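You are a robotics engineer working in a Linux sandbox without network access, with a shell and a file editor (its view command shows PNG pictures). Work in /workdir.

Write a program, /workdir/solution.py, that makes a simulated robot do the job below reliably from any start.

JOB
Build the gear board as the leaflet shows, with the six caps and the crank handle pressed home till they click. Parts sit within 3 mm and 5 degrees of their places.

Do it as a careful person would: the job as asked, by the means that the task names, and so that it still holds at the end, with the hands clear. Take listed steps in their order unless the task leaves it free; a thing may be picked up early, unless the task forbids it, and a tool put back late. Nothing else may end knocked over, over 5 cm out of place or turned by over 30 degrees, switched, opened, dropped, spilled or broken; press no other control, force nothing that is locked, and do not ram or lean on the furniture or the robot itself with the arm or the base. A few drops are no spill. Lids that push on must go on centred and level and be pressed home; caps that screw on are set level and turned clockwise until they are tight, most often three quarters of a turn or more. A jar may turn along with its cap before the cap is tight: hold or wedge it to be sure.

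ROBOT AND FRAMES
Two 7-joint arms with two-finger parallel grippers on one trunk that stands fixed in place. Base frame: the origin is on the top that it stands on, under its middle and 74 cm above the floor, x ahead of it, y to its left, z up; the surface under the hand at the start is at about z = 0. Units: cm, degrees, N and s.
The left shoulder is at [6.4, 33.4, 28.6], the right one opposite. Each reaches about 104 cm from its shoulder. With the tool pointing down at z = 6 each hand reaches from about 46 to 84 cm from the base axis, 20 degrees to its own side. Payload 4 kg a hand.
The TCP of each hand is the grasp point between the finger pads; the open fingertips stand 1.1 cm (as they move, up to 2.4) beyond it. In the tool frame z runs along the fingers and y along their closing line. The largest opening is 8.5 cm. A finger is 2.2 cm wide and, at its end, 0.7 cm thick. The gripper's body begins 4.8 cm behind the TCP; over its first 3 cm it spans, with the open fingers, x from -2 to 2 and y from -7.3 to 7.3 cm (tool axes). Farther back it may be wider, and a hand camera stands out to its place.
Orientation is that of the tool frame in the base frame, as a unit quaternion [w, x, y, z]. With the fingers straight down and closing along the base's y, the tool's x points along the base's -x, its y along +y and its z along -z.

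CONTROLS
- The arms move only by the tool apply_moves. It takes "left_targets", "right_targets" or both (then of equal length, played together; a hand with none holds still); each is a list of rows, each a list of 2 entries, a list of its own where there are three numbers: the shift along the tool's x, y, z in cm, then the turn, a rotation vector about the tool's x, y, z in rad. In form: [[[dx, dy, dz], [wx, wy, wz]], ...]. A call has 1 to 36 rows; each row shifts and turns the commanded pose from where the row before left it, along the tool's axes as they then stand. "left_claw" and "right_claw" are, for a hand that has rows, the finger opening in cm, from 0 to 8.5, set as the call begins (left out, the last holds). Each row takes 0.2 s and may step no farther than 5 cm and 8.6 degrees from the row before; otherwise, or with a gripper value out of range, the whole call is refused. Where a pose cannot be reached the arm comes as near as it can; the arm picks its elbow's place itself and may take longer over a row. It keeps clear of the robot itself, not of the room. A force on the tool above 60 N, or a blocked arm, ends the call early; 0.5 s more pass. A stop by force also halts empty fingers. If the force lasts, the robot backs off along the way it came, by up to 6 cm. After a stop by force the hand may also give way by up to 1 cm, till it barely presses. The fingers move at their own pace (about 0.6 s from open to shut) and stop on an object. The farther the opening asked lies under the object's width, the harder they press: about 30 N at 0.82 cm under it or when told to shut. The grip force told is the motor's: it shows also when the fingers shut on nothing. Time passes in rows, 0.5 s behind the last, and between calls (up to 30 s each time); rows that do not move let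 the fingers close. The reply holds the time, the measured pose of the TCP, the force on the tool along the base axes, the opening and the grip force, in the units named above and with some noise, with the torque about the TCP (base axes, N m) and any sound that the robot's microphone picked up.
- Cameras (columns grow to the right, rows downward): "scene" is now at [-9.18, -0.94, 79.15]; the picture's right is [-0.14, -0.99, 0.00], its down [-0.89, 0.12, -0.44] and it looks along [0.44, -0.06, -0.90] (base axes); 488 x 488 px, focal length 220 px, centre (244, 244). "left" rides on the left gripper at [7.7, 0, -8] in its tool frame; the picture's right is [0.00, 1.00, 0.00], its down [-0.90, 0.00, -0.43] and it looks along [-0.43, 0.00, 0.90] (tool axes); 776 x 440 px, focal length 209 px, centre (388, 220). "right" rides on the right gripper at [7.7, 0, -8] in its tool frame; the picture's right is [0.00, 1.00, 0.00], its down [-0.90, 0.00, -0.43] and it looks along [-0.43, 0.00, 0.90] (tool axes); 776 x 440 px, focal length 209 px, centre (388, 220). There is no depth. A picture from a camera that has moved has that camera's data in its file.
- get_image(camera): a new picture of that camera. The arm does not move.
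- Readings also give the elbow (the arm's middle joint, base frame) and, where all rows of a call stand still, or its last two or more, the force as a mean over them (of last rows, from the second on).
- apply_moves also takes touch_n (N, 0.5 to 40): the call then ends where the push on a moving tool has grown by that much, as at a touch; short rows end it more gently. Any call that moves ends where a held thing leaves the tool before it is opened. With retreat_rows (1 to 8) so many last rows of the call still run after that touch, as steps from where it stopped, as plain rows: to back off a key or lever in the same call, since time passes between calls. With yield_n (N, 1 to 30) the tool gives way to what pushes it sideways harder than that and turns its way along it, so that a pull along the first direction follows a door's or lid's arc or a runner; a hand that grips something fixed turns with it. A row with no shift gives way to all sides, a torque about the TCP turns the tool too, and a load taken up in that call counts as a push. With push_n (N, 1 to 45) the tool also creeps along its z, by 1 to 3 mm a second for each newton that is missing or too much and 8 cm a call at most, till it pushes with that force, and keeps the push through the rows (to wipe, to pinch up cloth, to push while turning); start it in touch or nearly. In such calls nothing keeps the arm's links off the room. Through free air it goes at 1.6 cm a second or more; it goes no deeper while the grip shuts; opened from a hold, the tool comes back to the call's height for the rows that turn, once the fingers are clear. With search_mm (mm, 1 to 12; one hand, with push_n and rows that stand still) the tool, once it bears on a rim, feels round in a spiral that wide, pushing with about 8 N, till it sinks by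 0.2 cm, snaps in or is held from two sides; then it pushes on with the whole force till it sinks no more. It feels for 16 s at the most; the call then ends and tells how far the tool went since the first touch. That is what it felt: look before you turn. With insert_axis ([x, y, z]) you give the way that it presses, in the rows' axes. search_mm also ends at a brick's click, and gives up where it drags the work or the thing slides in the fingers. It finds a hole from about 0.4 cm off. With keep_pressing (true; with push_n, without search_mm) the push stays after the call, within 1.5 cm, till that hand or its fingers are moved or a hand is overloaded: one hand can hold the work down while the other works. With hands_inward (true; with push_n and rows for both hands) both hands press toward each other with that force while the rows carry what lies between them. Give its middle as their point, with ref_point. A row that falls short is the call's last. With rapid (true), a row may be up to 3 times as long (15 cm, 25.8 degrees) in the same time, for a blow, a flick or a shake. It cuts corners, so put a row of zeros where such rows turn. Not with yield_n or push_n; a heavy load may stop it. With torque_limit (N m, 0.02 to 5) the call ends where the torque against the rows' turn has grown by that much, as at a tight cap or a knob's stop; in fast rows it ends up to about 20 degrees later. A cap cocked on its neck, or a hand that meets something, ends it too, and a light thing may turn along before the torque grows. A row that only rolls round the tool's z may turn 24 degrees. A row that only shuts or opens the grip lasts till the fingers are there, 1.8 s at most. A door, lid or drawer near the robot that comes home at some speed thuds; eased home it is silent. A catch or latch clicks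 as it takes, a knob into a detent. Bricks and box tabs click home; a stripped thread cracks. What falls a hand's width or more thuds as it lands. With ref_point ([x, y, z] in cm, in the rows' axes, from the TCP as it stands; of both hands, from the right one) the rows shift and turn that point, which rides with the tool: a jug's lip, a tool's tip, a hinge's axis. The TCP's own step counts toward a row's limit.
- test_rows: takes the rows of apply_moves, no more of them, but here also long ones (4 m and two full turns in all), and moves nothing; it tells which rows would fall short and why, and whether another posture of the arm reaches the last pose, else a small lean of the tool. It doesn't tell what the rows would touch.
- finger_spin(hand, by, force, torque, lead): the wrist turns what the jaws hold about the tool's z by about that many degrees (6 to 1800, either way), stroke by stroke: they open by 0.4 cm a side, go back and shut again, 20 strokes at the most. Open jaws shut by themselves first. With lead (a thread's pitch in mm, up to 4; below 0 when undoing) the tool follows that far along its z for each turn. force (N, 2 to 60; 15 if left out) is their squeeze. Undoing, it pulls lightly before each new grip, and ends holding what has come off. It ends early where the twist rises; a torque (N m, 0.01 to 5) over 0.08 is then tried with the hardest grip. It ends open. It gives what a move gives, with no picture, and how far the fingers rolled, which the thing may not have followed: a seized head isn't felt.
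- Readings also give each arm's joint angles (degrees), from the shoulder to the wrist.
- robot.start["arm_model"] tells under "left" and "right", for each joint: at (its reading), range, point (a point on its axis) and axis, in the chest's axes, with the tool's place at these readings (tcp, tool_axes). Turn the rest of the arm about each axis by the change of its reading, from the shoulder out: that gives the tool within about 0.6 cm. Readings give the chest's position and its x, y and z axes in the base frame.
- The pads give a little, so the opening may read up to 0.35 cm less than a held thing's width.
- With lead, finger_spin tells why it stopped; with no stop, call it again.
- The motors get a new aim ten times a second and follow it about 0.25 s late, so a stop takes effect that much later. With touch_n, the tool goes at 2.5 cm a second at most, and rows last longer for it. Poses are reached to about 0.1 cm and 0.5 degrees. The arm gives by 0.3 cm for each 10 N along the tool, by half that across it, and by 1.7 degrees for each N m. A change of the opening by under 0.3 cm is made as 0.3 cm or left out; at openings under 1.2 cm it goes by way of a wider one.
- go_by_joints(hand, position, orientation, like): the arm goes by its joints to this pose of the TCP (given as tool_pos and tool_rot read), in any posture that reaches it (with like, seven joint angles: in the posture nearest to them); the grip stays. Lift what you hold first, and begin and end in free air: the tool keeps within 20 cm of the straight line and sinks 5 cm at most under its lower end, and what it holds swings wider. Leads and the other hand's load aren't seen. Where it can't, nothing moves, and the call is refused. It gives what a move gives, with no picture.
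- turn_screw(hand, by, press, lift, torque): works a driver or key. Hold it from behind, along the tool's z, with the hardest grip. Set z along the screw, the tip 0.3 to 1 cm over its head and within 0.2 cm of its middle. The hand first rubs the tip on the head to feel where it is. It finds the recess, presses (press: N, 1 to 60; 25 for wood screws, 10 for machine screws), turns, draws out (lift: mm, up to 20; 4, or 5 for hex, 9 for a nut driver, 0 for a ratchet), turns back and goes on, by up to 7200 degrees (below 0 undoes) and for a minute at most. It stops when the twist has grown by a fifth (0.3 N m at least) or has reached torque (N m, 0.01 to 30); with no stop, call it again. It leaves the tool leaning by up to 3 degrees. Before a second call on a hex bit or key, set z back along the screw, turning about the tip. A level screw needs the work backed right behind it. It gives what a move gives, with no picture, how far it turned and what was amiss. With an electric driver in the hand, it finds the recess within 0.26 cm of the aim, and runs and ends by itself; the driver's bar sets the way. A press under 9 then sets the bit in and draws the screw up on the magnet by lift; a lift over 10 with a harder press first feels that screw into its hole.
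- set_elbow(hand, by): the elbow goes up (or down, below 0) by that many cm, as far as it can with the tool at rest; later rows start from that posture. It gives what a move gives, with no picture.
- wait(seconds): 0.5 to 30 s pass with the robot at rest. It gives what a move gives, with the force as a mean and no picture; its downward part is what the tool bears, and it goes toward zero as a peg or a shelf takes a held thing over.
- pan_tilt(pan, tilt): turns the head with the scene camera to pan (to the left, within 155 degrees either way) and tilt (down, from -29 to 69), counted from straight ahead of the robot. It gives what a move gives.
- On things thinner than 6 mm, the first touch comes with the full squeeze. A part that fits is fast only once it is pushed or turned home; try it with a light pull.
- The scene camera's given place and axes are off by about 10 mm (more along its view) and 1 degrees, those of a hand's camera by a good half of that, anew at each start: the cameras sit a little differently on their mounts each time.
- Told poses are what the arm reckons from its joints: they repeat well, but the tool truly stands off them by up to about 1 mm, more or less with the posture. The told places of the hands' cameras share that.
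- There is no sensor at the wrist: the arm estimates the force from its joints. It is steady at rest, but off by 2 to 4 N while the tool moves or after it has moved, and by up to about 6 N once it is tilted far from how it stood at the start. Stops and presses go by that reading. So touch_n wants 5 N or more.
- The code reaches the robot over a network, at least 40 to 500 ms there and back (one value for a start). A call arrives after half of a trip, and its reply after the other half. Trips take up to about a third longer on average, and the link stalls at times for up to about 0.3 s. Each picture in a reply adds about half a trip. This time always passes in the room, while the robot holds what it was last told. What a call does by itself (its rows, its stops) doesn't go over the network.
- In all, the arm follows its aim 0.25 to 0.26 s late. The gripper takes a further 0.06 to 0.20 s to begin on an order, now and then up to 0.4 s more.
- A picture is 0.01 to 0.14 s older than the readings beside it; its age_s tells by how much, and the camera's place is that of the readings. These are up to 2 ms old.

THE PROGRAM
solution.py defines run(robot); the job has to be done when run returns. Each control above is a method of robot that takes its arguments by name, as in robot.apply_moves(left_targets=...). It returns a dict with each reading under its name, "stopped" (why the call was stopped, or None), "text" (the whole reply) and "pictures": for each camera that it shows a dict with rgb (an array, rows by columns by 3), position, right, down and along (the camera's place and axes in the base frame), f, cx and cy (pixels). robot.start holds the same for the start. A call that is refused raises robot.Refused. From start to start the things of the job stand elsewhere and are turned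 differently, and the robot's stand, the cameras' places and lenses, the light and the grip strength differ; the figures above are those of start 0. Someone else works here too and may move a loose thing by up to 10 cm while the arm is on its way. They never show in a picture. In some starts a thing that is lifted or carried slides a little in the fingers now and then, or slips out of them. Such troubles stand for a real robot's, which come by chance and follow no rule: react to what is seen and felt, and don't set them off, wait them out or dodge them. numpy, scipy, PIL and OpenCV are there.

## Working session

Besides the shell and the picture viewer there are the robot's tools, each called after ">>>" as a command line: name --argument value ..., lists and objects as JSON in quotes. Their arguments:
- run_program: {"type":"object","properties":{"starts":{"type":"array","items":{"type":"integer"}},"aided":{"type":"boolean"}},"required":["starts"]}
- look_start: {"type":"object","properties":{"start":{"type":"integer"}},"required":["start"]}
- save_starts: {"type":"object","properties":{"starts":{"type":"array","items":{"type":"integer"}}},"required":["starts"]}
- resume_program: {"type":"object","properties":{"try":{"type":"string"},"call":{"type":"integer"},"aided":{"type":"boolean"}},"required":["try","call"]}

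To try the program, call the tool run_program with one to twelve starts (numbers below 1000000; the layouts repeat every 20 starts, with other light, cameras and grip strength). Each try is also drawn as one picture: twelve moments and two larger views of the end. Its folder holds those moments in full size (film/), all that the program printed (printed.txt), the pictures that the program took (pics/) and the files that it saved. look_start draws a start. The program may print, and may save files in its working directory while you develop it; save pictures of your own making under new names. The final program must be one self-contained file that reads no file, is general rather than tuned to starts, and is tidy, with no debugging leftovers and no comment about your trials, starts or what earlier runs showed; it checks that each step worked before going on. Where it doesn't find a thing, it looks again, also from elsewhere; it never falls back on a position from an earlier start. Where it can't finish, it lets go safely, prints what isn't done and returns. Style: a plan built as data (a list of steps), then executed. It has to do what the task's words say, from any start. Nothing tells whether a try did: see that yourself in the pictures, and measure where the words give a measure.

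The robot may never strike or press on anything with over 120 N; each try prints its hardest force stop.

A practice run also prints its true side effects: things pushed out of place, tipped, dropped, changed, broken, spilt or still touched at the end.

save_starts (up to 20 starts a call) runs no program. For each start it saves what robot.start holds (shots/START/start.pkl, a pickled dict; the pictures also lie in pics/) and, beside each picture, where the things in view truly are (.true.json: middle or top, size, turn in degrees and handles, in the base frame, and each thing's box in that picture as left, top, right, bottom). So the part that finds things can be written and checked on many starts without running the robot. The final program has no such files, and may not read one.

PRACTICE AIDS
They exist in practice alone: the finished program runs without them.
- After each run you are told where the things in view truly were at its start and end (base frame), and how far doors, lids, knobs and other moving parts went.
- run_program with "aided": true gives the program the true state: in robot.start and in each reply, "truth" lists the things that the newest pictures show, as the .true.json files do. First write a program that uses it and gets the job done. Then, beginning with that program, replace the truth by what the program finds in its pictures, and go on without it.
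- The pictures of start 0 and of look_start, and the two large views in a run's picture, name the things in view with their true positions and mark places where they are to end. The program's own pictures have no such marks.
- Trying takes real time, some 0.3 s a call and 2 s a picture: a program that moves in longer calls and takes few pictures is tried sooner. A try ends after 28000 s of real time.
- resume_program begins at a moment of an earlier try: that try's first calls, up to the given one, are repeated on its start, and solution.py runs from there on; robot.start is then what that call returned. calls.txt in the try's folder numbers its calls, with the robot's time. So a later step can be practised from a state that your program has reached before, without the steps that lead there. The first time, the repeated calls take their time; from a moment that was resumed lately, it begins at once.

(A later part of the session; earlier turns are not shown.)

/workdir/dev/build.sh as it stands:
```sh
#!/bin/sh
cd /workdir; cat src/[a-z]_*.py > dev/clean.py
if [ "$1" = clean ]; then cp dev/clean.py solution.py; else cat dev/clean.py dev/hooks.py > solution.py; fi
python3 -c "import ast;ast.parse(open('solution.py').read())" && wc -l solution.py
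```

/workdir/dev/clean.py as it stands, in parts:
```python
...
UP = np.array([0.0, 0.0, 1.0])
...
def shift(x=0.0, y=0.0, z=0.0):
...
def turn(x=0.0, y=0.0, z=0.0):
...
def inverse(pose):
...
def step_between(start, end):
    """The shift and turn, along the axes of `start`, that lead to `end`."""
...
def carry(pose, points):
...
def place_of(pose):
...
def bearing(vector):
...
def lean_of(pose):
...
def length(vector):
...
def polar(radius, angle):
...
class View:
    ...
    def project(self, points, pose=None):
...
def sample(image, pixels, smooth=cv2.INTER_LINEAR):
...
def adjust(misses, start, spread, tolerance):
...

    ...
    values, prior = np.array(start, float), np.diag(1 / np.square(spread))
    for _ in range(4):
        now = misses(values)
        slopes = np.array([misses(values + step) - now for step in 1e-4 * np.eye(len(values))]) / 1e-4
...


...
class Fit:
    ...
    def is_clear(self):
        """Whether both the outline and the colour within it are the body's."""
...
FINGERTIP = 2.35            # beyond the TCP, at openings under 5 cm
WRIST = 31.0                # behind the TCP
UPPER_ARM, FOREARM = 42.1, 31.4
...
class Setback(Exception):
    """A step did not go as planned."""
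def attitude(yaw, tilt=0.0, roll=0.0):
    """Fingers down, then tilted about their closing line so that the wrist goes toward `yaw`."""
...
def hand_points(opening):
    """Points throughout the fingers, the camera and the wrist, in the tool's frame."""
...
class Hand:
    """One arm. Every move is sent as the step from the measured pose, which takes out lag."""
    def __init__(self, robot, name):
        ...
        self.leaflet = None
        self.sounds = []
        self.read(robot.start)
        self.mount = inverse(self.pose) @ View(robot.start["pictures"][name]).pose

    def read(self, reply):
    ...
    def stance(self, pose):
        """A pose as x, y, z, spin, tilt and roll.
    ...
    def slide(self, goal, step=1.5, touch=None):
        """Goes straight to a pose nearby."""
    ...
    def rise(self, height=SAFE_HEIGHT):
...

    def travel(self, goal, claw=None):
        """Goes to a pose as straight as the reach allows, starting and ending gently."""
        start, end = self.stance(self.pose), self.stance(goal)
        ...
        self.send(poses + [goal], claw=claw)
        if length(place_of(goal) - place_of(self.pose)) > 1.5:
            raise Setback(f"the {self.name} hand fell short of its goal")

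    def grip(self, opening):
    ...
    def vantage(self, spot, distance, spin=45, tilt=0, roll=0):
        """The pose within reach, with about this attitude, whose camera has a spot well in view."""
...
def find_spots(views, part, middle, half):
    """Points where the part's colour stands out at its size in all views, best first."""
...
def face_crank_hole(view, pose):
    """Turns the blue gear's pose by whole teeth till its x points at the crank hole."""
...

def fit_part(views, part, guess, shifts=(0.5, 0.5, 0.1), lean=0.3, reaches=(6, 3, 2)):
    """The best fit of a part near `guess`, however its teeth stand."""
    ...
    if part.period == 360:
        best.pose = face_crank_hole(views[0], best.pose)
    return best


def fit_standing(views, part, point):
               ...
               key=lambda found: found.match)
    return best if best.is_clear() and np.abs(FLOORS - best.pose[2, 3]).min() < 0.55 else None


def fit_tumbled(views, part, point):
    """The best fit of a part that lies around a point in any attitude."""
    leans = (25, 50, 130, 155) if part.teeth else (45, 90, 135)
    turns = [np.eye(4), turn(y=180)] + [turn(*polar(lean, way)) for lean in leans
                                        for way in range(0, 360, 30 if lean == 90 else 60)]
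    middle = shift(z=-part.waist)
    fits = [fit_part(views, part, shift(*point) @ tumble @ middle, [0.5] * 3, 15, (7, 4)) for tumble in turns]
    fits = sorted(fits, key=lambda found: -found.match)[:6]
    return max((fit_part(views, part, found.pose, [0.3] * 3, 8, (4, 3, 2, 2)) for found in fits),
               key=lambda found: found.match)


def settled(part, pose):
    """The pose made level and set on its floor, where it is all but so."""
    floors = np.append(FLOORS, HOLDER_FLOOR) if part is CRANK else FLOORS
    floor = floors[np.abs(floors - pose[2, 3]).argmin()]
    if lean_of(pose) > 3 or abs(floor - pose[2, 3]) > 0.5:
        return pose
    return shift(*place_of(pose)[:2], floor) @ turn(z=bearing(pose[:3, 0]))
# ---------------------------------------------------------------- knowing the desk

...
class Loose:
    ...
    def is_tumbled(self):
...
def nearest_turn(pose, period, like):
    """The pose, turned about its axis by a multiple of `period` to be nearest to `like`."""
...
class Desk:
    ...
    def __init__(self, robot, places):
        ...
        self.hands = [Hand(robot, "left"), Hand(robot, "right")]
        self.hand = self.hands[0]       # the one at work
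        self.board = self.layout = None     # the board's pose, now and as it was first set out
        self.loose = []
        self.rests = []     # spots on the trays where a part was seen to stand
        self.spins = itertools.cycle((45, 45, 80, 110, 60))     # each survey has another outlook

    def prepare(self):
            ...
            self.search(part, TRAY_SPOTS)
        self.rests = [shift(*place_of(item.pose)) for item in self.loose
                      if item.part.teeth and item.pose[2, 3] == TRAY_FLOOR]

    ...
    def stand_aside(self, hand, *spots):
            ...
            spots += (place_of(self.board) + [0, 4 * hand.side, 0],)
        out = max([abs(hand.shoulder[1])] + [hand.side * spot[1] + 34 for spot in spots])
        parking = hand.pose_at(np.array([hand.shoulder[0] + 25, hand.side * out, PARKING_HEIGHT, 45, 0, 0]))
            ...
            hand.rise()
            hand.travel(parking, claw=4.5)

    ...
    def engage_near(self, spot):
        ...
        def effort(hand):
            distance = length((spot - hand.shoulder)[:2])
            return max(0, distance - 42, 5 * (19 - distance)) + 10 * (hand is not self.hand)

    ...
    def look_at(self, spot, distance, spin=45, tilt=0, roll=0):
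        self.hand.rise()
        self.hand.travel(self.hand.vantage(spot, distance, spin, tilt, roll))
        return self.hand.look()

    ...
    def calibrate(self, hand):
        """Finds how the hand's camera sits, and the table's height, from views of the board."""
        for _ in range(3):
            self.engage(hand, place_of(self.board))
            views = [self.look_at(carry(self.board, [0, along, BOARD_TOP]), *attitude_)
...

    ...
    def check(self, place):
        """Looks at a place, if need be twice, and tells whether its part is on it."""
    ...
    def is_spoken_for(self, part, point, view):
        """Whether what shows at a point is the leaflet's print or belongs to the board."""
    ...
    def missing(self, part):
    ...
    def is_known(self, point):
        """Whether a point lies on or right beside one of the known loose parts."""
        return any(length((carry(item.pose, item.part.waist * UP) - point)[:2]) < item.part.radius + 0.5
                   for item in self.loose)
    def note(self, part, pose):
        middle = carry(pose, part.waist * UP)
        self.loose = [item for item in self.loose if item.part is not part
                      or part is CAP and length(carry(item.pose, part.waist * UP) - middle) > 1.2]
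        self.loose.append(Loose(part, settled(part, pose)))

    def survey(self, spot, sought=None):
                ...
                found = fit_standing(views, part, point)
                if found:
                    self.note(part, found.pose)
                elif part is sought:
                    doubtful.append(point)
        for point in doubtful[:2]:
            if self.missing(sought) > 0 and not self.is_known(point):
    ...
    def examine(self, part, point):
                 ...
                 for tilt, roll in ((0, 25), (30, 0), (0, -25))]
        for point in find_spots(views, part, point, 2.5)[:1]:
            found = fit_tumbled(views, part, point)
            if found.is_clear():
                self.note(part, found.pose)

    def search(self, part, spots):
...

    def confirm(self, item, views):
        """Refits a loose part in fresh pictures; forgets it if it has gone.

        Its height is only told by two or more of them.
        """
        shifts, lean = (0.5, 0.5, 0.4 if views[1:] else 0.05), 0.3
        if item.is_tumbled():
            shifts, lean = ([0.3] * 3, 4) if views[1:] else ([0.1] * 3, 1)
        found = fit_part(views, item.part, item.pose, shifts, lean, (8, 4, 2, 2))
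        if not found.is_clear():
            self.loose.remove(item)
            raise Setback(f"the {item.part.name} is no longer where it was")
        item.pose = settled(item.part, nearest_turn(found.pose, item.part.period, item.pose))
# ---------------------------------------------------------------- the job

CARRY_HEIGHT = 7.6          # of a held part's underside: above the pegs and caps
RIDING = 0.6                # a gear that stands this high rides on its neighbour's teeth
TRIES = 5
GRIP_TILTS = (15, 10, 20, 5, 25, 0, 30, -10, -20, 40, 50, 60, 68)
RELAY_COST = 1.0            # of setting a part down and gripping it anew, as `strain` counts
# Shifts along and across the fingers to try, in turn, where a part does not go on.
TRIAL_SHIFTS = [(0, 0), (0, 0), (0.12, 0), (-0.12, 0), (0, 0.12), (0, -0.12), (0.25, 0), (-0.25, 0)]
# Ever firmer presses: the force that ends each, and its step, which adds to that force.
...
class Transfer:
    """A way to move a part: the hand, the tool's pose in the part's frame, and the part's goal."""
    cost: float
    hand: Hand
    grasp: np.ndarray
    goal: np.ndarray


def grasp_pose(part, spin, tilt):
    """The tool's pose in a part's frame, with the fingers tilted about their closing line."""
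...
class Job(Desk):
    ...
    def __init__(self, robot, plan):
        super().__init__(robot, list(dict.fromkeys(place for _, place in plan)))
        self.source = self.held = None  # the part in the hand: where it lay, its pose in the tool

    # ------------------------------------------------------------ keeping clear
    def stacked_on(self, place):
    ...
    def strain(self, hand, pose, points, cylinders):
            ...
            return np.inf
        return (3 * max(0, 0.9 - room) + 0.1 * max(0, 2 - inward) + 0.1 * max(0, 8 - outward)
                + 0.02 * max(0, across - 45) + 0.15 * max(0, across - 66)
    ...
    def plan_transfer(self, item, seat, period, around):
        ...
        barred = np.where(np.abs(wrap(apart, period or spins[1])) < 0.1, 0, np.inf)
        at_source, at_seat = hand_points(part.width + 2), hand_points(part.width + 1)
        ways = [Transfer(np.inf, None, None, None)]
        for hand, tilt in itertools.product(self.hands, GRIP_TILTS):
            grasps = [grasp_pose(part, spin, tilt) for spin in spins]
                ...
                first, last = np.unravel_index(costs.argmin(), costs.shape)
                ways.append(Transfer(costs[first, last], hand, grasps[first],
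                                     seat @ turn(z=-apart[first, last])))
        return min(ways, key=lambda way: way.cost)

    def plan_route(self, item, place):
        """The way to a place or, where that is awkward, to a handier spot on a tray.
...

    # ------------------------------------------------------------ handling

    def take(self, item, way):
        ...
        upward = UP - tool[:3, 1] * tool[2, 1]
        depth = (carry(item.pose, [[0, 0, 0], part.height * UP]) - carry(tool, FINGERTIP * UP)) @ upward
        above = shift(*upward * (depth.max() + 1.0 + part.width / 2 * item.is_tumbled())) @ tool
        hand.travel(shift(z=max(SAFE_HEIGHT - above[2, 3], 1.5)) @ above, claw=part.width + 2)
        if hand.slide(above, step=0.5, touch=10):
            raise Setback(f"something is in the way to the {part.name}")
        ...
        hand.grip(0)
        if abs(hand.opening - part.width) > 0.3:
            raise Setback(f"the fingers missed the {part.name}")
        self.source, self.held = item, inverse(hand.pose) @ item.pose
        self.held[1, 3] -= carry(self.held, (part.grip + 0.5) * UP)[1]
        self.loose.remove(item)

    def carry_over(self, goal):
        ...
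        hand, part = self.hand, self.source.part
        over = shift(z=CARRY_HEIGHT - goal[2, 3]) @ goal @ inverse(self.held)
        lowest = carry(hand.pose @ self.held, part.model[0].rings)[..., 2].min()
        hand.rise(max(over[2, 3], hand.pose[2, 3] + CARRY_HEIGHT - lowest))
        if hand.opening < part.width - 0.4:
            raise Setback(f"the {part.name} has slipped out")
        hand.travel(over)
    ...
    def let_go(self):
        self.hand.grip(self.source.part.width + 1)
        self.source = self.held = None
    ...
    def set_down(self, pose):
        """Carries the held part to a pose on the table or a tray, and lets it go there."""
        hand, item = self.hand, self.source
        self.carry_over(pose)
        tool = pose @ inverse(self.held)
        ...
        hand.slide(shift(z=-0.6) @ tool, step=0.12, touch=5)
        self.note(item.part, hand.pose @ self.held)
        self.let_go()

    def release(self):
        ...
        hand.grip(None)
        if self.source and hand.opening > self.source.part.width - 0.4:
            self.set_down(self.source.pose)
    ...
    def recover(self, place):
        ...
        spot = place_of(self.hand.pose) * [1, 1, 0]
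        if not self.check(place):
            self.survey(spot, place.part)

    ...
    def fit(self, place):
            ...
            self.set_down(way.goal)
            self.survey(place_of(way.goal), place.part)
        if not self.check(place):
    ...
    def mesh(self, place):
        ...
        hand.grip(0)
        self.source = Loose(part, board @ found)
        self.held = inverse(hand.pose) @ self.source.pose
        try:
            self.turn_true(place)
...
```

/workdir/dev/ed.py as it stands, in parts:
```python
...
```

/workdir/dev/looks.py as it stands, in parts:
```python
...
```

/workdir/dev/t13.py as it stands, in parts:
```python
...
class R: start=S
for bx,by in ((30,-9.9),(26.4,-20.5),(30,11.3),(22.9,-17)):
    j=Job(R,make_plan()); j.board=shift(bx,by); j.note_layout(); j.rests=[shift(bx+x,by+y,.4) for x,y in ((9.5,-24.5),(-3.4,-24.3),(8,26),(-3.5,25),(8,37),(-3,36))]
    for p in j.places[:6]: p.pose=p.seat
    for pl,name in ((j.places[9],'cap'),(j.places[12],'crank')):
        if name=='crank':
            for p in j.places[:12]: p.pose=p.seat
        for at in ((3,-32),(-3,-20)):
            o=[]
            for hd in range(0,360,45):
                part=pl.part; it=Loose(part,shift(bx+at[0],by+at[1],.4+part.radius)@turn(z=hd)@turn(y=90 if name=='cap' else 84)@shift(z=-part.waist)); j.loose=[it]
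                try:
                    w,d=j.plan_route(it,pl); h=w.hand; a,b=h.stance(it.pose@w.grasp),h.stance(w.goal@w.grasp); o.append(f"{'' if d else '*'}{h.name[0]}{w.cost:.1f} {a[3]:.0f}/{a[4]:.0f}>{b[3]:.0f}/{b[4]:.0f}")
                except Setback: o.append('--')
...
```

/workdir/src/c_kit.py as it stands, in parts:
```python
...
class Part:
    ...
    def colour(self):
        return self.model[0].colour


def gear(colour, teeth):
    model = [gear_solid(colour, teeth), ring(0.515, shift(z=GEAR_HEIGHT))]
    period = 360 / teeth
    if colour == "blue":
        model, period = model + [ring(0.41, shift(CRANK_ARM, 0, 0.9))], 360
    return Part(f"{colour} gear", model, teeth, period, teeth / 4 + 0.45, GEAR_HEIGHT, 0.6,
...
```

View /workdir/dev/a.png

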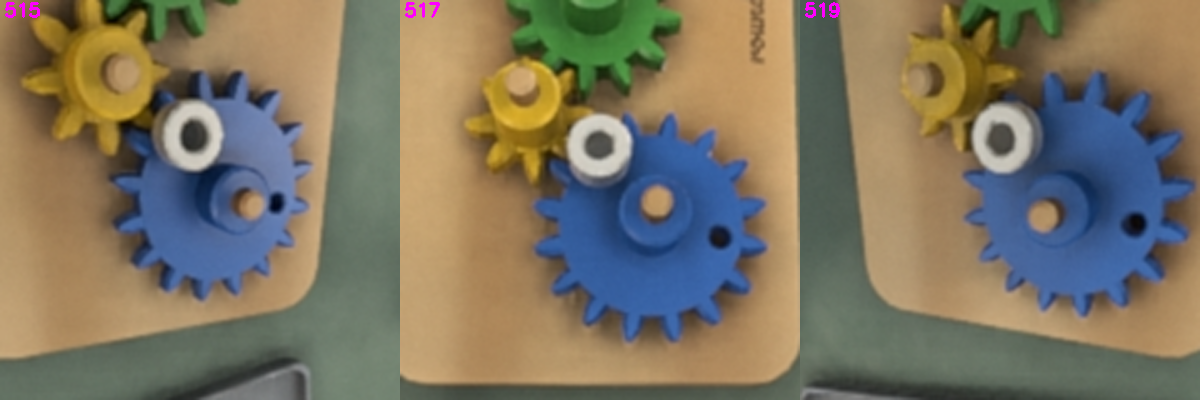

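```bash
cd /workdir && python3 - <<'E'
import sys; sys.path.insert(0,'dev')
from looks import *
L=load('015_start23'); H={n:Hand(Fake(L,0),n) for n in ('left','right')}; last=None; c=0
for i,(n,kw,r) in enumerate(L):
    m=[l for l in r.get('text','').split('\n') if 'out of reach' in l or 'leant' in l]
    if m and (last is None or i-last>12):
        h=H['left' if 'left_targets' in kw else 'right']; h.read(L[i-1][2]) if 'left_tool_pos' in L[i-1][2] else h.read(L[i-2][2]); a=h.stance(h.pose); h.read(r); c+=1
        if c<8: print(i,h.name,a.round(),h.stance(h.pose).round(),h.joints.round(),m[0][60:200])
        last=i
E
```

```text
356 left [ 29. -27.  11.  70.  15.   0.] [ 26. -27.  12.  72.  -2.  10.] [ 69.  62. -14.  40.  16.  89. 100.] w 5 (row 5: the arm would meet the other arm; short by 0.6 cm and 4.0 degrees)
371 left [ 28. -29.  12.  57.   5.   0.] [ 27. -30.  12.  58.  -1.   4.] [ 68.  62. -18.  41.  19.  82. 114.] w 3 (row 3: the arm would meet the other arm; short by 0.6 cm and 4.0 degrees)
903 right [18. 15. 12. 35. 30. -0.] [18. 14. 12. 36. 29. -1.] [ 102.   58.   41.   66.  -15.   88. -135.] ow 2 (row 2: the arm would meet the robot's body; short by 0.6 cm and 4.0 degrees)
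1018 left [ 19. -26.  24.  38.   0. -12.] [ 18. -27.  25.  40.  -1.  -4.] [ 65.  44. -28.  57.  18.  79. 130.] w 4 (row 4: the arm would meet the other arm; short by 0.5 cm and 5.0 degrees)
1036 left [ 27. -21.  25.  74.   0. -12.] [ 24. -23.  25.  77.  -4.   5.] [ 69.  45. -14.  50.  14.  90.  95.] w 5 (row 5: the arm would meet the other arm; short by 0.8 cm and 4.0 degrees)
```

```bash
cd /workdir && python3 - <<'E'
import sys; sys.path.insert(0,'dev')
from ed import *
# ---- shortfalls
sub(H,"        self.sounds = []\n","        self.sounds = []\n        self.unreached = []     # poses that the arm has fallen short of\n")
sub(H,'''    def travel(self, goal, claw=None):
        """Goes to a pose as straight as the reach allows, starting and ending gently."""''','''    def travel(self, goal, claw=None, within=1.5):
        """Goes to a pose as straight as the reach allows, starting and ending gently."""''')
sub(H,'''        if length(place_of(goal) - place_of(self.pose)) > 1.5:
''','''        short = step_between(self.pose, goal)
        if max(length(short[:3]), length(short[3:]) / 3) > within:
            self.unreached.append(goal)
''')
sub(D,"self.hand.travel(self.hand.vantage(spot, distance, spin, tilt, roll))","self.hand.travel(self.hand.vantage(spot, distance, spin, tilt, roll), within=12)")
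sub(D,"hand.side * spot[1] + 34 for","hand.side * spot[1] + 37 for")
sub(D,"hand.travel(parking, claw=4.5)","hand.travel(parking, claw=4.5, within=8)")
sub(D,"+ 10 * (hand is not self.hand)","+ 7 * (hand is not self.hand)")
sub(J,'''        return (3 * max(0, 0.9 - room)''','''        tried = sum(length(step_between(pose, other) * [0, 0, 0, 1, 1, 1]) < 25
                    and length(place_of(pose - other)[:2]) < 5 for other in hand.unreached)
        return (3 * tried + 3 * max(0, 0.9 - room)''')
sub(J,"length(step_between(pose, other) * [0, 0, 0, 1, 1, 1]) < 25\n                    and length(place_of(pose - other)[:2]) < 5 for","length(place_of(pose - other)[:2]) < 5\n                    and length(step_between(pose, other)[3:]) < 25 for")
# ---- vision of tumbled parts
sub(F,'def fit_part(','''def face_hollow(view, pose):
    """Turns a cap's pose over where the end in view is hollow and should not be, or vice versa."""
    if 45 < lean_of(pose) < 135:
        return pose
    is_upright = lean_of(pose) < 90
    circles = [np.c_[polar(radius, np.arange(0, 360, 45)), np.full(8, CAP.height * is_upright)]
               for radius in (0.15, 0.75)]
    middle, rim = np.median(sample(view.rgb, view.project(carry(pose, circles))), axis=(1, 2))
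    return pose @ shift(z=CAP.height) @ turn(y=180) if (middle < 0.7 * rim) == is_upright else pose


def fit_part(''')
sub(F,'''        best.pose = face_crank_hole(views[0], best.pose)
''','''        best.pose = face_crank_hole(views[0], best.pose)
    if part is CAP:
        best.pose = face_hollow(views[0], best.pose)
''')
between(F,'def fit_tumbled(','def settled(','''def fit_tumbled(views, part, point):
    """The best fit of a part that lies around a point in any attitude."""
    def merit(found):
        return found.match + 0.4 * min(0, part.lowest(found.pose) + 0.2)

    leans = (15, 45, 130, 160) if part.teeth else (45, 90, 135)
    turns = [np.eye(4), turn(y=180)] + [turn(*polar(lean, way)) for lean in leans
                                        for way in range(0, 360, 30 if lean == 90 else 60)]
    guesses = [shift(*point) @ tumble @ shift(z=-part.waist) for tumble in turns]
    guesses += [shift(z=max(0, TRAY_FLOOR - part.lowest(guess))) @ guess for guess in guesses]
    fits = sorted((fit_part(views, part, guess, [0.5] * 3, 15, (7, 4)) for guess in guesses), key=merit)
    return max((fit_part(views, part, found.pose, [0.3] * 3, 8, (4, 3, 2, 2)) for found in fits[-8:]),
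               key=merit)


''')
between(F,'def settled(',None,'''def settled(part, pose):
    """The pose made level and set on its floor, where it is all but so."""
    floors = np.append(FLOORS, HOLDER_FLOOR) if part is CRANK else FLOORS
    floor = floors[np.abs(floors - pose[2, 3]).argmin()]
    if lean_of(pose) > (12 if part is CAP else 3) or abs(floor - pose[2, 3]) > 0.5:
        return pose
    return shift(*carry(pose, part.waist * UP)[:2], floor) @ turn(z=bearing(pose[:3, 0]))
''')
sub(F,"    return best if best.is_clear() and np.abs(FLOORS - best.pose[2, 3]).min() < 0.55 else None","    on_floor = np.abs(FLOORS - best.pose[2, 3]).min() < 0.55 and lean_of(best.pose) < 90\n    return best if on_floor and best.is_clear() else None")
sub(C,'''        return self.model[0].colour
''','''        return self.model[0].colour

    def lowest(self, pose):
        return carry(pose, self.model[0].rings)[..., 2].min()

    def middle(self, pose):
        return carry(pose, self.waist * UP)
''')
sub(F,"carry(pose, part.waist * UP)[:2]","part.middle(pose)[:2]")
sub(D,"length((carry(item.pose, item.part.waist * UP) - point)[:2])","length((item.part.middle(item.pose) - point)[:2])")
sub(D,'''        middle = carry(pose, part.waist * UP)
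        self.loose = [item for item in self.loose if item.part is not part
                      or part is CAP and length(carry(item.pose, part.waist * UP) - middle) > 1.2]
''','''        self.loose = [item for item in self.loose if item.part is not part
                      or part is CAP and length(part.middle(item.pose) - part.middle(pose)) > 1.2]
''')
sub(D,'''                if found:
                    self.note(part, found.pose)
''','''                if found and (found.match > 0.8 or part is not sought):
                    self.note(part, found.pose)
''')
sub(D,"doubtful.append(point)\n        for point in doubtful[:2]:","doubtful.insert(0 if found else len(doubtful), point)\n        for point in doubtful[:2]:")
sub(D,"find_spots(views, part, point, 2.5)[:1]:\n            found = fit_tumbled(views, part, point)\n            if found.is_clear():\n                self.note(part, found.pose)\n","find_spots(views, part, point, 3.0)[:2]:\n            found = fit_tumbled(views, part, point)\n            if found.is_clear() and not self.is_spoken_for(part, part.middle(found.pose), views[0]):\n                self.note(part, found.pose)\n                return\n")
between(D,'    def confirm(',None,'''    def confirm(self, item, views):
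        """Refits a loose part in fresh pictures; its height and lean take two or more of them.

        Where it has gone or lies otherwise than was thought, it is looked for anew.
        """
        part, before = item.part, item.pose
        shifts, lean = (0.5, 0.5, 0.4 if views[1:] else 0.05), 0.3
        if item.is_tumbled():
            shifts, lean = ([0.3] * 3, 4) if views[1:] else ([0.15] * 3, 2)
        found = fit_part(views, part, before, shifts, lean, (8, 4, 2, 2))
        if views[1:] and found.match < 0.8:
            other = fit_tumbled(views, part, part.middle(found.pose))
            found = other if other.match > found.match + 0.1 else found
        if not found.is_clear():
            self.loose.remove(item)
            self.examine(part, part.middle(before))
            raise Setback(f"the {part.name} is no longer where it was")
        item.pose = settled(part, nearest_turn(found.pose, part.period, before))
        if length(step_between(before, item.pose)[3:]) > 15:
            raise Setback(f"the {part.name} lies otherwise than it seemed")
''')
# ---- planning
sub(J,"GRIP_TILTS = (15, 10, 20, 5, 25, 0, 30, -10, -20, 40, 50, 60, 68)","GRIP_TILTS = (15, 10, 20, 5, 25, 0, 30, -10, -20, 40)\nSTEEP_TILTS = (50, 55, 60)  # for the crank handle, which cannot be stood up to be gripped anew\nLOW_TILT, HIGH_TILT = -30, 65       # how far the hand can tilt with its fingers at the table")
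sub(J,"itertools.product(self.hands, GRIP_TILTS):","itertools.product(self.hands, GRIP_TILTS + STEEP_TILTS * (part is CRANK)):")
sub(J,'''    """A way to move a part: the hand, the tool's pose in the part's frame, and the part's goal."""
    cost: float
    hand: Hand
    grasp: np.ndarray
    goal: np.ndarray
''','''    """A way to move a part."""
    cost: float = np.inf
    hand: Hand = None
    grasp: np.ndarray = None    # the tool's pose in the part's frame
    width: float = None         # of the part between the fingers
    goal: np.ndarray = None     # the part's pose at the end
''')
sub(J,"ways = [Transfer(np.inf, None, None, None)]","ways = [Transfer()]")
sub(J,'''hand, grasps[first],
                                     seat @''','''hand, grasps[first], part.width,
                                     seat @''')
between(J,'    def plan_route(','    # ------------------------------------------------------------ handling','''    def plan_relay(self, item, seat, rests, around):
        """The easiest way to a spot on a tray from which the part can go on to its seat."""
        part, ways = item.part, [Transfer()]
        for rest, yaw in itertools.product(rests, np.arange(0, part.period or 1, 90)):
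            rest = shift(*rest) @ turn(z=yaw)
            ways.append(self.plan_transfer(item, rest, part.period, around))
            if np.isfinite(ways[-1].cost):
                onward = self.plan_transfer(Loose(part, rest), seat, part.period, around)
                ways[-1].cost += RELAY_COST + onward.cost
        return min(ways, key=lambda way: way.cost)

    def plan_righting(self, item, rests, around):
        """A way to take an overturned part across its rim and set it on a tray, more upright.

        Where it cannot be stood up at once, it is to lie so that it is easy to go on with.
        """
        part, width = item.part, 2 * item.part.radius - 0.1
        points = hand_points(min(width + 1.6, WIDEST))
        picks, puts = [], [Transfer()]
        for spin, tilt in itertools.product(range(0, 360, 10), range(-180, 180, 10)):
            tool = item.pose @ shift(z=part.waist) @ attitude(spin, tilt) @ shift(z=0.6 - FINGERTIP)
            if abs(tool[2, 1]) < 0.12 and width < WIDEST - 0.8:
                tool = shift(z=max(0, part.lowest(item.pose) + 0.2 - carry(tool, points)[:, 2].min())) @ tool
                left = max(0, tilt - HIGH_TILT, LOW_TILT - tilt) * (part is not CRANK)
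                picks += [(self.strain(hand, tool, points, around) + left / 15, hand, tool)
                          for hand in self.hands]
        cost, hand, tool = min(picks, key=lambda pick: pick[0], default=(np.inf, None, None))
        if not np.isfinite(cost):
            return Transfer()
        grasp = inverse(item.pose) @ tool
        for rest, yaw, tilt in itertools.product(rests, range(0, 360, 20), range(LOW_TILT, HIGH_TILT + 1, 5)):
            goal = attitude(yaw, tilt) @ inverse(grasp)
            lowest = min(part.lowest(goal), carry(goal @ grasp, points)[:, 2].min() - 0.1)
            goal = shift(*rest[:2] - part.middle(goal)[:2], rest[2] - lowest) @ goal
            left = abs(lean_of(goal) - 87 * (part is CRANK))
            extra = left / 15 + self.strain(hand, goal @ grasp, points, around)
            if lean_of(goal) > 50:
                onward = shift(*rest + 3.5 * UP) @ attitude(bearing(goal[:3, 2]) + 180, LOW_TILT)
                extra += min(5, *(self.strain(other, onward, points, around) for other in self.hands))
            puts.append(Transfer(cost + extra, hand, grasp, width, goal))
        return min(puts, key=lambda way: way.cost)

    def plan_route(self, item, place):
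        """The way to a place or, where that is awkward, to a handier spot on a tray.

        Also tells whether it is the former.
        """
        part, seat = item.part, self.board @ place.seat
        around = self.obstacles([item] + self.stacked_on(place))
        way = direct = self.plan_transfer(item, seat, part.period, around)
        around = self.obstacles([item])
        rooms = [(np.hypot(*(around[:, :2] - rest[:2]).T) - around[:, 2]).min() for rest in self.rests]
        rests = [rest for rest, room in zip(self.rests, rooms) if room > part.radius + 0.5]
        if direct.cost > RELAY_COST + 0.8 and part is not CRANK:
            way = min(direct, self.plan_relay(item, seat, rests, self.obstacles([item] + self.stacked_on(place))),
                      key=lambda way: way.cost)
        if not np.isfinite(way.cost) and item.is_tumbled():
            way = self.plan_righting(item, rests, around)
        if not np.isfinite(way.cost):
            raise Setback(f"neither hand can take the {part.name} to its place")
        return way, way is direct

''')
sub(J,'''        around = self.obstacles([item])
        rooms''','''        rooms''')
sub(J,'''self.plan_relay(item, seat, rests, self.obstacles([item] + self.stacked_on(place))),
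                      key=''','''self.plan_relay(item, seat, rests, around), key=''')
sub(J,"self.plan_righting(item, rests, around)\n","self.plan_righting(item, rests, self.obstacles([item]))\n")
sub(D,"self.rests = [shift(*place_of(item.pose)) for item in self.loose\n                      if item.part.teeth and item.pose[2, 3] == TRAY_FLOOR]","self.rests = [np.r_[item.pose[:2, 3], TRAY_FLOOR] for item in self.loose if item.part.teeth]")
sub(D,"# spots on the trays where a part was seen to stand","# spots on the trays where the gears lay at first")
sub(H,"WRIST = 31.0 ","WIDEST = 8.5                # opening of the fingers\nWRIST = 31.0 ")
sub(J,'''        depth = (carry(item.pose, [[0, 0, 0], part.height * UP]) - carry(tool, FINGERTIP * UP)) @ upward
        above = shift(*upward * (depth.max() + 1.0 + part.width / 2 * item.is_tumbled())) @ tool
''','''        depth = ((carry(item.pose, part.model[0].rings) - carry(tool, FINGERTIP * UP)) @ upward).max()
        above = shift(*upward * (depth + 1.0 + 0.5 * item.is_tumbled())) @ tool
''')
sub(J,"claw=part.width + 2)\n        if hand.slide(above","claw=min(way.width + 1.6 + 0.4 * (not item.is_tumbled()), WIDEST))\n        if hand.slide(above")
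sub(J,"claw=min(way.width + 1.6 + 0.4 * (not item.is_tumbled()), WIDEST))","claw=opening_for(way.width))")
sub(J,"points = hand_points(min(width + 1.6, WIDEST))","points = hand_points(opening_for(width))")
sub(J,"hand_points(part.width + 2), hand_points","hand_points(opening_for(part.width)), hand_points")
sub(J,"def grasp_pose(",'''def opening_for(width):
    return min(width + 1.8, WIDEST)


def grasp_pose(''')
sub(J,'''        if abs(hand.opening - part.width) > 0.3:
            raise Setback(f"the fingers missed the {part.name}")
        self.source, self.held = item, inverse(hand.pose) @ item.pose
        self.held[1, 3] -= carry(self.held, (part.grip + 0.5) * UP)[1]
        self.loose.remove(item)
''','''        self.loose.remove(item)
        if abs(hand.opening / way.width - 1) > 0.14:
            raise Setback(f"the fingers missed the {part.name}")
        self.hold(item)
        self.held[1, 3] -= carry(self.held, (part.grip + 0.5) * UP)[1]

    def hold(self, item):
        self.source, self.held, self.width = item, inverse(self.hand.pose) @ item.pose, self.hand.opening

    def is_holding(self):
        return self.source is not None and self.hand.opening > 0.8 * self.width
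''')
sub(J,'''        self.source = self.held = None  # the part in the hand: where it lay, its pose in the tool
''','''        # The part in the hand: where it lay, its pose in the tool's frame, and its width.
        self.source = self.held = self.width = None
''')
sub(J,'''        lowest = carry(hand.pose @ self.held, part.model[0].rings)[..., 2].min()
        hand.rise(max(over[2, 3], hand.pose[2, 3] + CARRY_HEIGHT - lowest))
        if hand.opening < part.width - 0.4:
''','''        hand.rise(max(over[2, 3], hand.pose[2, 3] + CARRY_HEIGHT - part.lowest(hand.pose @ self.held)))
        if not self.is_holding():
''')
sub(J,"over = shift(z=CARRY_HEIGHT - goal[2, 3]) @ goal","over = shift(z=CARRY_HEIGHT - part.lowest(goal)) @ goal")
sub(J,"self.hand.grip(self.source.part.width + 1)","self.hand.grip(min(self.width + 1, WIDEST))")
sub(J,"        hand, item = self.hand, self.source\n","        hand = self.hand\n")
sub(J,"        self.note(item.part, hand.pose @ self.held)\n","")
sub(J,"if self.source and hand.opening > self.source.part.width - 0.4:","if self.is_holding():")
sub(J,'''        self.source = Loose(part, board @ found)
        self.held = inverse(hand.pose) @ self.source.pose
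''','''        self.hold(Loose(part, board @ found))
''')
sub(J,"        for _ in range(3):\n            item = self.find_loose","        for _ in range(4):\n            item = self.find_loose")
sub(J,"self.survey(place_of(way.goal), place.part)","self.survey(place_of(way.goal) * [1, 1, 0], place.part)")
sub(J,'''        if not self.check(place):
            self.survey(spot, place.part)''','''        if not self.check(place) and self.missing(place.part) > 0:
            self.survey(spot, place.part)''')
sub(J,"TRIES = 5","TRIES = 7")
E
dev/build.sh; sed -i 's/shift(bx+x,by+y,.4) for x,y/np.r_[bx+x,by+y,.4] for x,y/; s/((30,-9.9),(26.4,-20.5),(30,11.3),(22.9,-17))/((30,-9.9),(22.9,-17))/; s/((3,-32),(-3,-20))/((3,-32),)/' dev/t13.py
python3 - <<'E'
s=open('/workdir/dev/t13.py').read()
s=s.replace("(j.places[12],'crank')):","(j.places[4],'g130'),(j.places[5],'g170'),(j.places[12],'crank')):").replace("turn(y=90 if name=='cap' else 84)@shift(z=-part.waist)); j.loose=[it]","turn(y=dict(cap=90,crank=84,g130=130,g170=170)[name])@shift(z=-part.waist)); it.pose=shift(z=.4-part.lowest(it.pose))@it.pose; j.loose=[it]").replace('''{b[4]:.0f}")''','''{b[4]:.0f}L{lean_of(w.goal):.0f}")''')
open('/workdir/dev/t13.py','w').write(s)
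E
time python3 dev/t13.py & python3 dev/t15.py > /tmp/o; wait; cut -c1-130 /tmp/o
```

```text
1613 solution.py
30 -9.9 cap (3, -32) *r1.5 198/-30>100/60L0 | *r1.6 242/-30>100/60L0 | *r1.3 105/60>84/-30L0 | *l3.9 25/-30>48/60L0 | *r6.6 18/10>100/60L40 | *r1.6 246/60>84/-30L0 | *r1.3 110/-30>100/60L0 | *r1.4 154/-30>100/60L0
30 -9.9 g130 (3, -32) *r6.3 198/-30>100/65L35 | *r6.4 242/-30>100/65L35 | *r5.6 105/70>84/-30L30 | *l8.7 25/-30>55/65L35 | *r12.0 18/10>100/65L75 | *r5.9 246/70>84/-30L30 | *r6.1 110/-30>100/65L35 | *r6.2 154/-30>100/65L35
30 -9.9 g170 (3, -32) *r11.8 189/-30>100/65L75 | *r11.9 224/-31>100/65L75 | *r12.0 269/-31>100/65L75 | *r12.6 130/61>261/-30L80 | *r14.4 156/-28>100/65L95 | *r11.6 83/-31>100/65L75 | *r11.7 92/-31>100/65L75 | *r11.8 137/-31>100/65L75
30 -9.9 crank (3, -32) r3.9 198/-29>292/55L0 | r4.0 242/-29>292/55L0 | l4.7 340/-29>48/55L0 | l5.7 25/-29>48/55L0 | *r1.2 198/-26>261/-25L85 | *r0.6 62/26>81/25L85 | r3.7 110/-29>292/55L0 | r3.8 154/-29>292/55L0
22.9 -17 cap (3, -32) *r1.6 218/-30>115/60L0 | *r1.7 262/-30>115/60L0 | *r6.9 309/10>115/60L40 | *r10.6 174/-10>276/-30L70 | *r6.2 38/10>115/60L40 | *r1.6 267/60>56/-30L0 | *r1.4 130/-30>115/60L0 | *r1.5 174/-30>115/60L0
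22.9 -17 g130 (3, -32) *r6.4 218/-30>115/65L35 | *r6.5 262/-30>115/65L35 | *r12.1 309/10>115/65L75 | *r15.8 174/-10>276/-30L110 | *r11.6 38/10>115/65L75 | *r6.2 86/-30>115/65L35 | *r6.2 130/-30>115/65L35 | *r6.3 174/-30>115/65L35
22.9 -17 g170 (3, -32) *r11.9 209/-30>115/65L75 | *r12.0 244/-31>115/65L75 | *r12.1 280/-31>115/65L75 | *r14.4 132/-28>115/65L95 | *r11.8 76/-32>115/65L75 | *r11.7 95/-30>115/65L75 | *r11.8 113/-31>115/65L75 | *r11.9 166/-30>115/65L75
22.9 -17 crank (3, -32) r3.9 217/-29>288/55L0 | r4.0 262/-29>288/55L0 | *r1.7 130/-16>181/-15L85 | *r1.7 174/-16>181/-15L85 | *r1.1 38/26>96/30L80 | *r1.2 82/26>96/30L80 | r3.8 130/-29>288/55L0 | r3.8 174/-29>288/55L0
20 63 blue ge [33.8, 13.2, 2.5] 11 | err [-0.02 -0.02 -0.1 ] lean 12 hd 96 -81.0 m 0.85 True 2.7
20 425 peg cap [35.8, -8.9, 3.4] 90 | err [ 0.16 -0.14 -0.33] lean 87 hd -43 52.0 m 0.74 True 0.6
015_start20 crank handle no spot
22 170 yellow  [33.9, 28.5, 2.7] 48 | err [ 0.13 -0.02 -0.07] lean 48 hd 89 -41.0 m 0.88 True 2.1
22 304 purple  [32.2, 4.7, 4.1] 131 | err [ 0.03  0.02 -0.08] lean 130 hd 131 -132.0 m 0.95 True 2.2
22 364 orange  [26.1, 24.5, 5.1] 35 | err [ 0.06 -0.12 -0.08] lean 35 hd 120 100.0 m 0.90 True 2.3
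23 185 green g [29.7, -37.2, 2.5] 16 | err [ 0.01  0.09 -0.08] lean 15 hd -92 -42.0 m 0.83 True 2.5
23 235 red gea [23.6, -7.2, 5.2] 46 | err [-0.01 -0.03 -0.19] lean 47 hd 10 35.0 m 0.90 True 2.4
23 285 purple  [23.2, -30.1, 4.0] 129 | err [ 0.    0.1  -0.06] lean 129 hd 150 -58.0 m 0.89 True 2.3
23 570 orange  [24.7, 2.5, 2.9] 37 | err [ 0.05  0.01 -0.13] lean 36 hd -104 149.0 m 0.87 True 2.5
24 75 blue ge [35.8, 7.0, 2.4] 9 | err [ 0.   -0.02 -0.05] lean 9 hd 97 -79.0 m 0.91 True 2.8
24 125 yellow  [33.6, -8.0, 4.3] 18 | err [-0.03 -0.16  0.01] lean 17 hd -1 -56.0 m 0.76 True 2.2
24 245 purple  [31.9, -34.3, 1.6] 166 | err [-0.07 -0.03 -0.12] lean 166 hd 93 71.0 m 0.76 True 2.3
24 307 orange  [26.8, -24.0, 5.4] 45 | err [0.39 0.4  0.47] lean 45 hd -153 100.0 m 0.25 False 2.4
24 515 peg cap [29.7, -9.5, 4.2] 180 | err [-0.05  0.05 -0.25] lean 179 hd -166 -47.0 m 0.99 True 0.6
24 796 peg cap [29.7, -9.4, 4.2] 180 | err [-0.07 -0.06 -0.17] lean 176 hd -84 -47.0 m 0.90 True 0.6
real	1m32.841s
user	1m31.831s
sys	0m0.094s
```

>>> run_program --starts '[20,22,23,24]' --aided true

```text
start 20: the program ran to its end; ended at 1394 s after 818 calls; force stops 0; side effects: none; picture: runs/016_start20/film.png
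truly, at the start (base frame, cm): gear board middle [30.0, -9.9, 3.0], turned -90.0 degrees; blue gear middle [36.6, 18.5, 1.7], turned -84.0 degrees; yellow gear middle [36.0, 29.7, 1.7], turned -47.0 degrees; green gear middle [39.2, -34.3, 1.7], turned -17.0 degrees; red gear middle [24.7, 16.3, 1.7], turned 27.0 degrees; purple gear middle [26.3, -33.8, 1.7], turned 57.0 degrees; orange gear middle [24.1, 27.9, 1.7], turned 101.0 degrees; peg cap middle [23.9, -41.5, 1.2], turned -136.0 degrees; peg cap middle [23.7, -47.3, 1.2], turned -136.0 degrees; peg cap middle [29.5, -41.6, 1.2], turned -136.0 degrees; peg cap middle [29.3, -47.4, 1.2], turned -136.0 degrees; peg cap middle [35.1, -41.7, 1.2], turned -136.0 degrees; peg cap middle [34.9, -47.5, 1.2], turned -136.0 degrees; crank handle middle [40.4, -47.4, 3.3], turned -136.0 degrees; leaflet middle [57.0, -9.9, 13.3], turned -90.0 degrees; grey cap tray middle [32.1, -40.2, 0.8], turned -91.0 degrees
truly, at the end (base frame, cm): gear board middle [30.0, -9.9, 3.0], turned -90.0 degrees; blue gear middle [34.9, 15.3, 2.3], turned -81.0 degrees; yellow gear middle [32.4, -4.2, 3.7], turned -41.0 degrees; green gear middle [29.9, -8.7, 3.7], turned -37.0 degrees; red gear middle [33.4, -13.1, 3.7], turned 53.0 degrees; purple gear middle [29.3, -15.7, 3.7], turned -14.0 degrees; orange gear middle [27.7, -20.5, 3.7], turned 111.0 degrees; peg cap middle [23.9, -41.5, 1.2], turned -136.0 degrees; peg cap middle [23.7, -47.3, 1.2], turned -136.0 degrees; peg cap middle [25.4, -13.5, 3.1], turned 47.0 degrees; peg cap middle [29.3, -47.4, 1.2], turned -136.0 degrees; peg cap middle [35.1, -41.7, 1.2], turned -136.0 degrees; peg cap middle [34.9, -47.5, 1.2], turned -136.0 degrees; crank handle middle [25.8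, -1.3, 5.0], turned -143.0 degrees; grey cap tray middle [32.1, -40.2, 0.8], turned -91.0 degrees; grey gear tray middle [30.1, 22.9, 0.7], turned -84.0 degrees

start 22: the program ran to its end; ended at 3789 s after 2153 calls; force stops 0; side effects: none; picture: runs/016_start22/film.png
truly, at the start (base frame, cm): gear board middle [30.0, 11.3, 3.0], turned -90.0 degrees; blue gear middle [36.9, 37.2, 1.7], turned -86.0 degrees; yellow gear middle [36.7, 48.4, 1.7], turned -49.0 degrees; green gear middle [39.5, -13.2, 1.7], turned -16.0 degrees; red gear middle [25.0, 35.4, 1.7], turned 25.0 degrees; purple gear middle [26.6, -13.0, 1.7], turned 58.0 degrees; orange gear middle [24.8, 47.0, 1.7], turned 99.0 degrees; peg cap middle [24.3, -20.7, 1.2], turned -135.0 degrees; peg cap middle [24.3, -26.5, 1.2], turned -135.0 degrees; peg cap middle [29.9, -20.7, 1.2], turned -135.0 degrees; peg cap middle [29.9, -26.5, 1.2], turned -135.0 degrees; peg cap middle [35.5, -20.7, 1.2], turned -135.0 degrees; peg cap middle [35.5, -26.5, 1.2], turned -135.0 degrees; crank handle middle [41.0, -26.2, 3.3], turned -135.0 degrees; leaflet middle [57.0, 11.3, 13.3], turned -90.0 degrees; grey cap tray middle [32.5, -19.2, 0.8], turned -90.0 degrees
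truly, at the end (base frame, cm): gear board middle [30.0, 11.3, 3.0], turned -90.0 degrees; blue gear middle [32.3, 23.5, 3.6], turned -84.0 degrees; yellow gear middle [32.3, 17.0, 3.7], turned -177.0 degrees; green gear middle [29.9, 12.5, 3.7], turned 25.0 degrees; red gear middle [33.4, 8.1, 3.7], turned 163.0 degrees; purple gear middle [29.3, 5.6, 3.7], turned 106.0 degrees; orange gear middle [27.7, 0.7, 3.7], turned 142.0 degrees; peg cap middle [29.9, 12.5, 5.9], turned -112.0 degrees; peg cap middle [27.7, 0.7, 5.9], turned -95.0 degrees; peg cap middle [27.8, 21.1, 5.9], turned -138.0 degrees; peg cap middle [33.4, 8.1, 5.9], turned -116.0 degrees; peg cap middle [32.3, 17.0, 5.9], turned -98.0 degrees; peg cap middle [29.3, 5.5, 5.9], turned -158.0 degrees; crank handle middle [31.7, 2.3, 5.0], turned -132.0 degrees; grey gear tray middle [30.6, 41.7, 0.7], turned -87.0 degrees; grey cap tray middle [32.5, -19.2, 0.8], turned -90.0 degrees
truly, parts that move: swing speed dial turns from 0 (shut) to 120 (open) degrees: 0 at the start, 0 to 0 on the way, 0 at the end

start 23: the program ran to its end; ended at 2161 s after 909 calls; force stops 0; side effects: none; picture: runs/016_start23/film.png
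truly, at the start (base frame, cm): gear board middle [22.9, -17.0, 3.0], turned -90.0 degrees; blue gear middle [31.1, 10.1, 1.7], turned -88.0 degrees; yellow gear middle [31.2, 21.3, 1.7], turned -51.0 degrees; green gear middle [32.5, -41.5, 1.7], turned -16.0 degrees; red gear middle [19.1, 8.6, 1.7], turned 23.0 degrees; purple gear middle [19.5, -41.3, 1.7], turned 58.0 degrees; orange gear middle [19.2, 20.2, 1.7], turned 97.0 degrees; peg cap middle [17.3, -49.0, 1.2], turned -135.0 degrees; peg cap middle [17.3, -54.8, 1.2], turned -135.0 degrees; peg cap middle [22.9, -49.0, 1.2], turned -135.0 degrees; peg cap middle [22.9, -54.8, 1.2], turned -135.0 degrees; peg cap middle [28.5, -49.0, 1.2], turned -135.0 degrees; peg cap middle [28.5, -54.8, 1.2], turned -135.0 degrees; crank handle middle [34.0, -54.5, 3.3], turned -135.0 degrees; leaflet middle [50.0, -17.0, 13.3], turned -90.0 degrees; grey cap tray middle [25.5, -47.5, 0.8], turned -90.0 degrees
truly, at the end (base frame, cm): gear board middle [22.9, -17.0, 3.0], turned -90.0 degrees; blue gear middle [20.7, -7.2, 3.7], turned 171.0 degrees; yellow gear middle [25.2, -11.3, 3.7], turned -130.0 degrees; green gear middle [22.8, -15.7, 3.7], turned 24.0 degrees; red gear middle [26.3, -20.2, 3.7], turned -53.0 degrees; purple gear middle [25.7, -24.4, 4.1], turned -88.0 degrees; orange gear middle [20.6, -27.6, 3.7], turned 142.0 degrees; peg cap middle [17.3, -49.0, 1.2], turned -135.0 degrees; peg cap middle [17.3, -54.8, 1.2], turned -135.0 degrees; peg cap middle [32.3, -10.0, 0.8], turned -14.0 degrees; peg cap middle [22.9, -54.8, 1.2], turned -135.0 degrees; peg cap middle [28.9, -49.4, 1.2], turned -135.0 degrees; peg cap middle [28.5, -54.8, 1.2], turned -135.0 degrees; crank handle middle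 [27.1, -48.6, 1.3], turned 167.0 degrees; grey cap tray middle [25.5, -47.5, 0.8], turned -90.0 degrees; grey gear tray middle [24.9, 14.9, 0.7], turned -88.0 degrees
truly, parts that move: swing speed dial turns from 0 (shut) to 120 (open) degrees: 0 at the start, 0 to 0 on the way, 0 at the end

start 24: the program ran to its end; ended at 4657 s after 2532 calls; force stops 0; side effects: none; picture: runs/016_start24/film.png
truly, at the start (base frame, cm): gear board middle [30.0, -17.0, 3.0], turned -90.0 degrees; blue gear middle [38.3, 11.3, 1.7], turned -82.0 degrees; yellow gear middle [37.3, 22.5, 1.7], turned -45.0 degrees; green gear middle [39.5, -41.5, 1.7], turned -16.0 degrees; red gear middle [26.6, 8.7, 1.7], turned 29.0 degrees; purple gear middle [26.6, -41.3, 1.7], turned 58.0 degrees; orange gear middle [25.5, 20.2, 1.7], turned 103.0 degrees; peg cap middle [24.3, -49.0, 1.2], turned -135.0 degrees; peg cap middle [24.3, -54.8, 1.2], turned -135.0 degrees; peg cap middle [29.9, -49.0, 1.2], turned -135.0 degrees; peg cap middle [29.9, -54.8, 1.2], turned -135.0 degrees; peg cap middle [35.5, -49.0, 1.2], turned -135.0 degrees; peg cap middle [35.5, -54.8, 1.2], turned -135.0 degrees; crank handle middle [41.0, -54.5, 3.3], turned -135.0 degrees; leaflet middle [57.0, -17.0, 13.3], turned -90.0 degrees; grey cap tray middle [32.5, -47.5, 0.8], turned -90.0 degrees
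truly, at the end (base frame, cm): gear board middle [30.2, -17.0, 3.0], turned -89.0 degrees; blue gear middle [27.9, -7.1, 3.7], turned 174.0 degrees; yellow gear middle [32.5, -11.2, 3.7], turned -85.0 degrees; green gear middle [30.2, -15.8, 3.7], turned 25.0 degrees; red gear middle [33.7, -20.1, 3.7], turned -125.0 degrees; purple gear middle [29.6, -22.8, 3.7], turned -52.0 degrees; orange gear middle [28.0, -27.6, 3.7], turned 140.0 degrees; peg cap middle [24.3, -49.0, 1.2], turned -135.0 degrees; peg cap middle [24.3, -54.8, 1.2], turned -135.0 degrees; peg cap middle [26.9, -12.7, 3.4], turned -172.0 degrees; peg cap middle [29.9, -54.8, 1.2], turned -135.0 degrees; peg cap middle [35.5, -49.0, 1.2], turned -135.0 degrees; peg cap middle [35.5, -54.8, 1.2], turned -135.0 degrees; crank handle middle [33.0, -30.2, 5.0], turned -135.0 degrees; grey cap tray middle [32.5, -47.5, 0.8], turned -90.0 degrees; grey gear tray middle [31.7, 15.5, 0.7], turned -82.0 degrees
truly, parts that move: swing speed dial turns from 0 (shut) to 120 (open) degrees: 0 at the start, 0 to 0 on the way, 0 at the end
```

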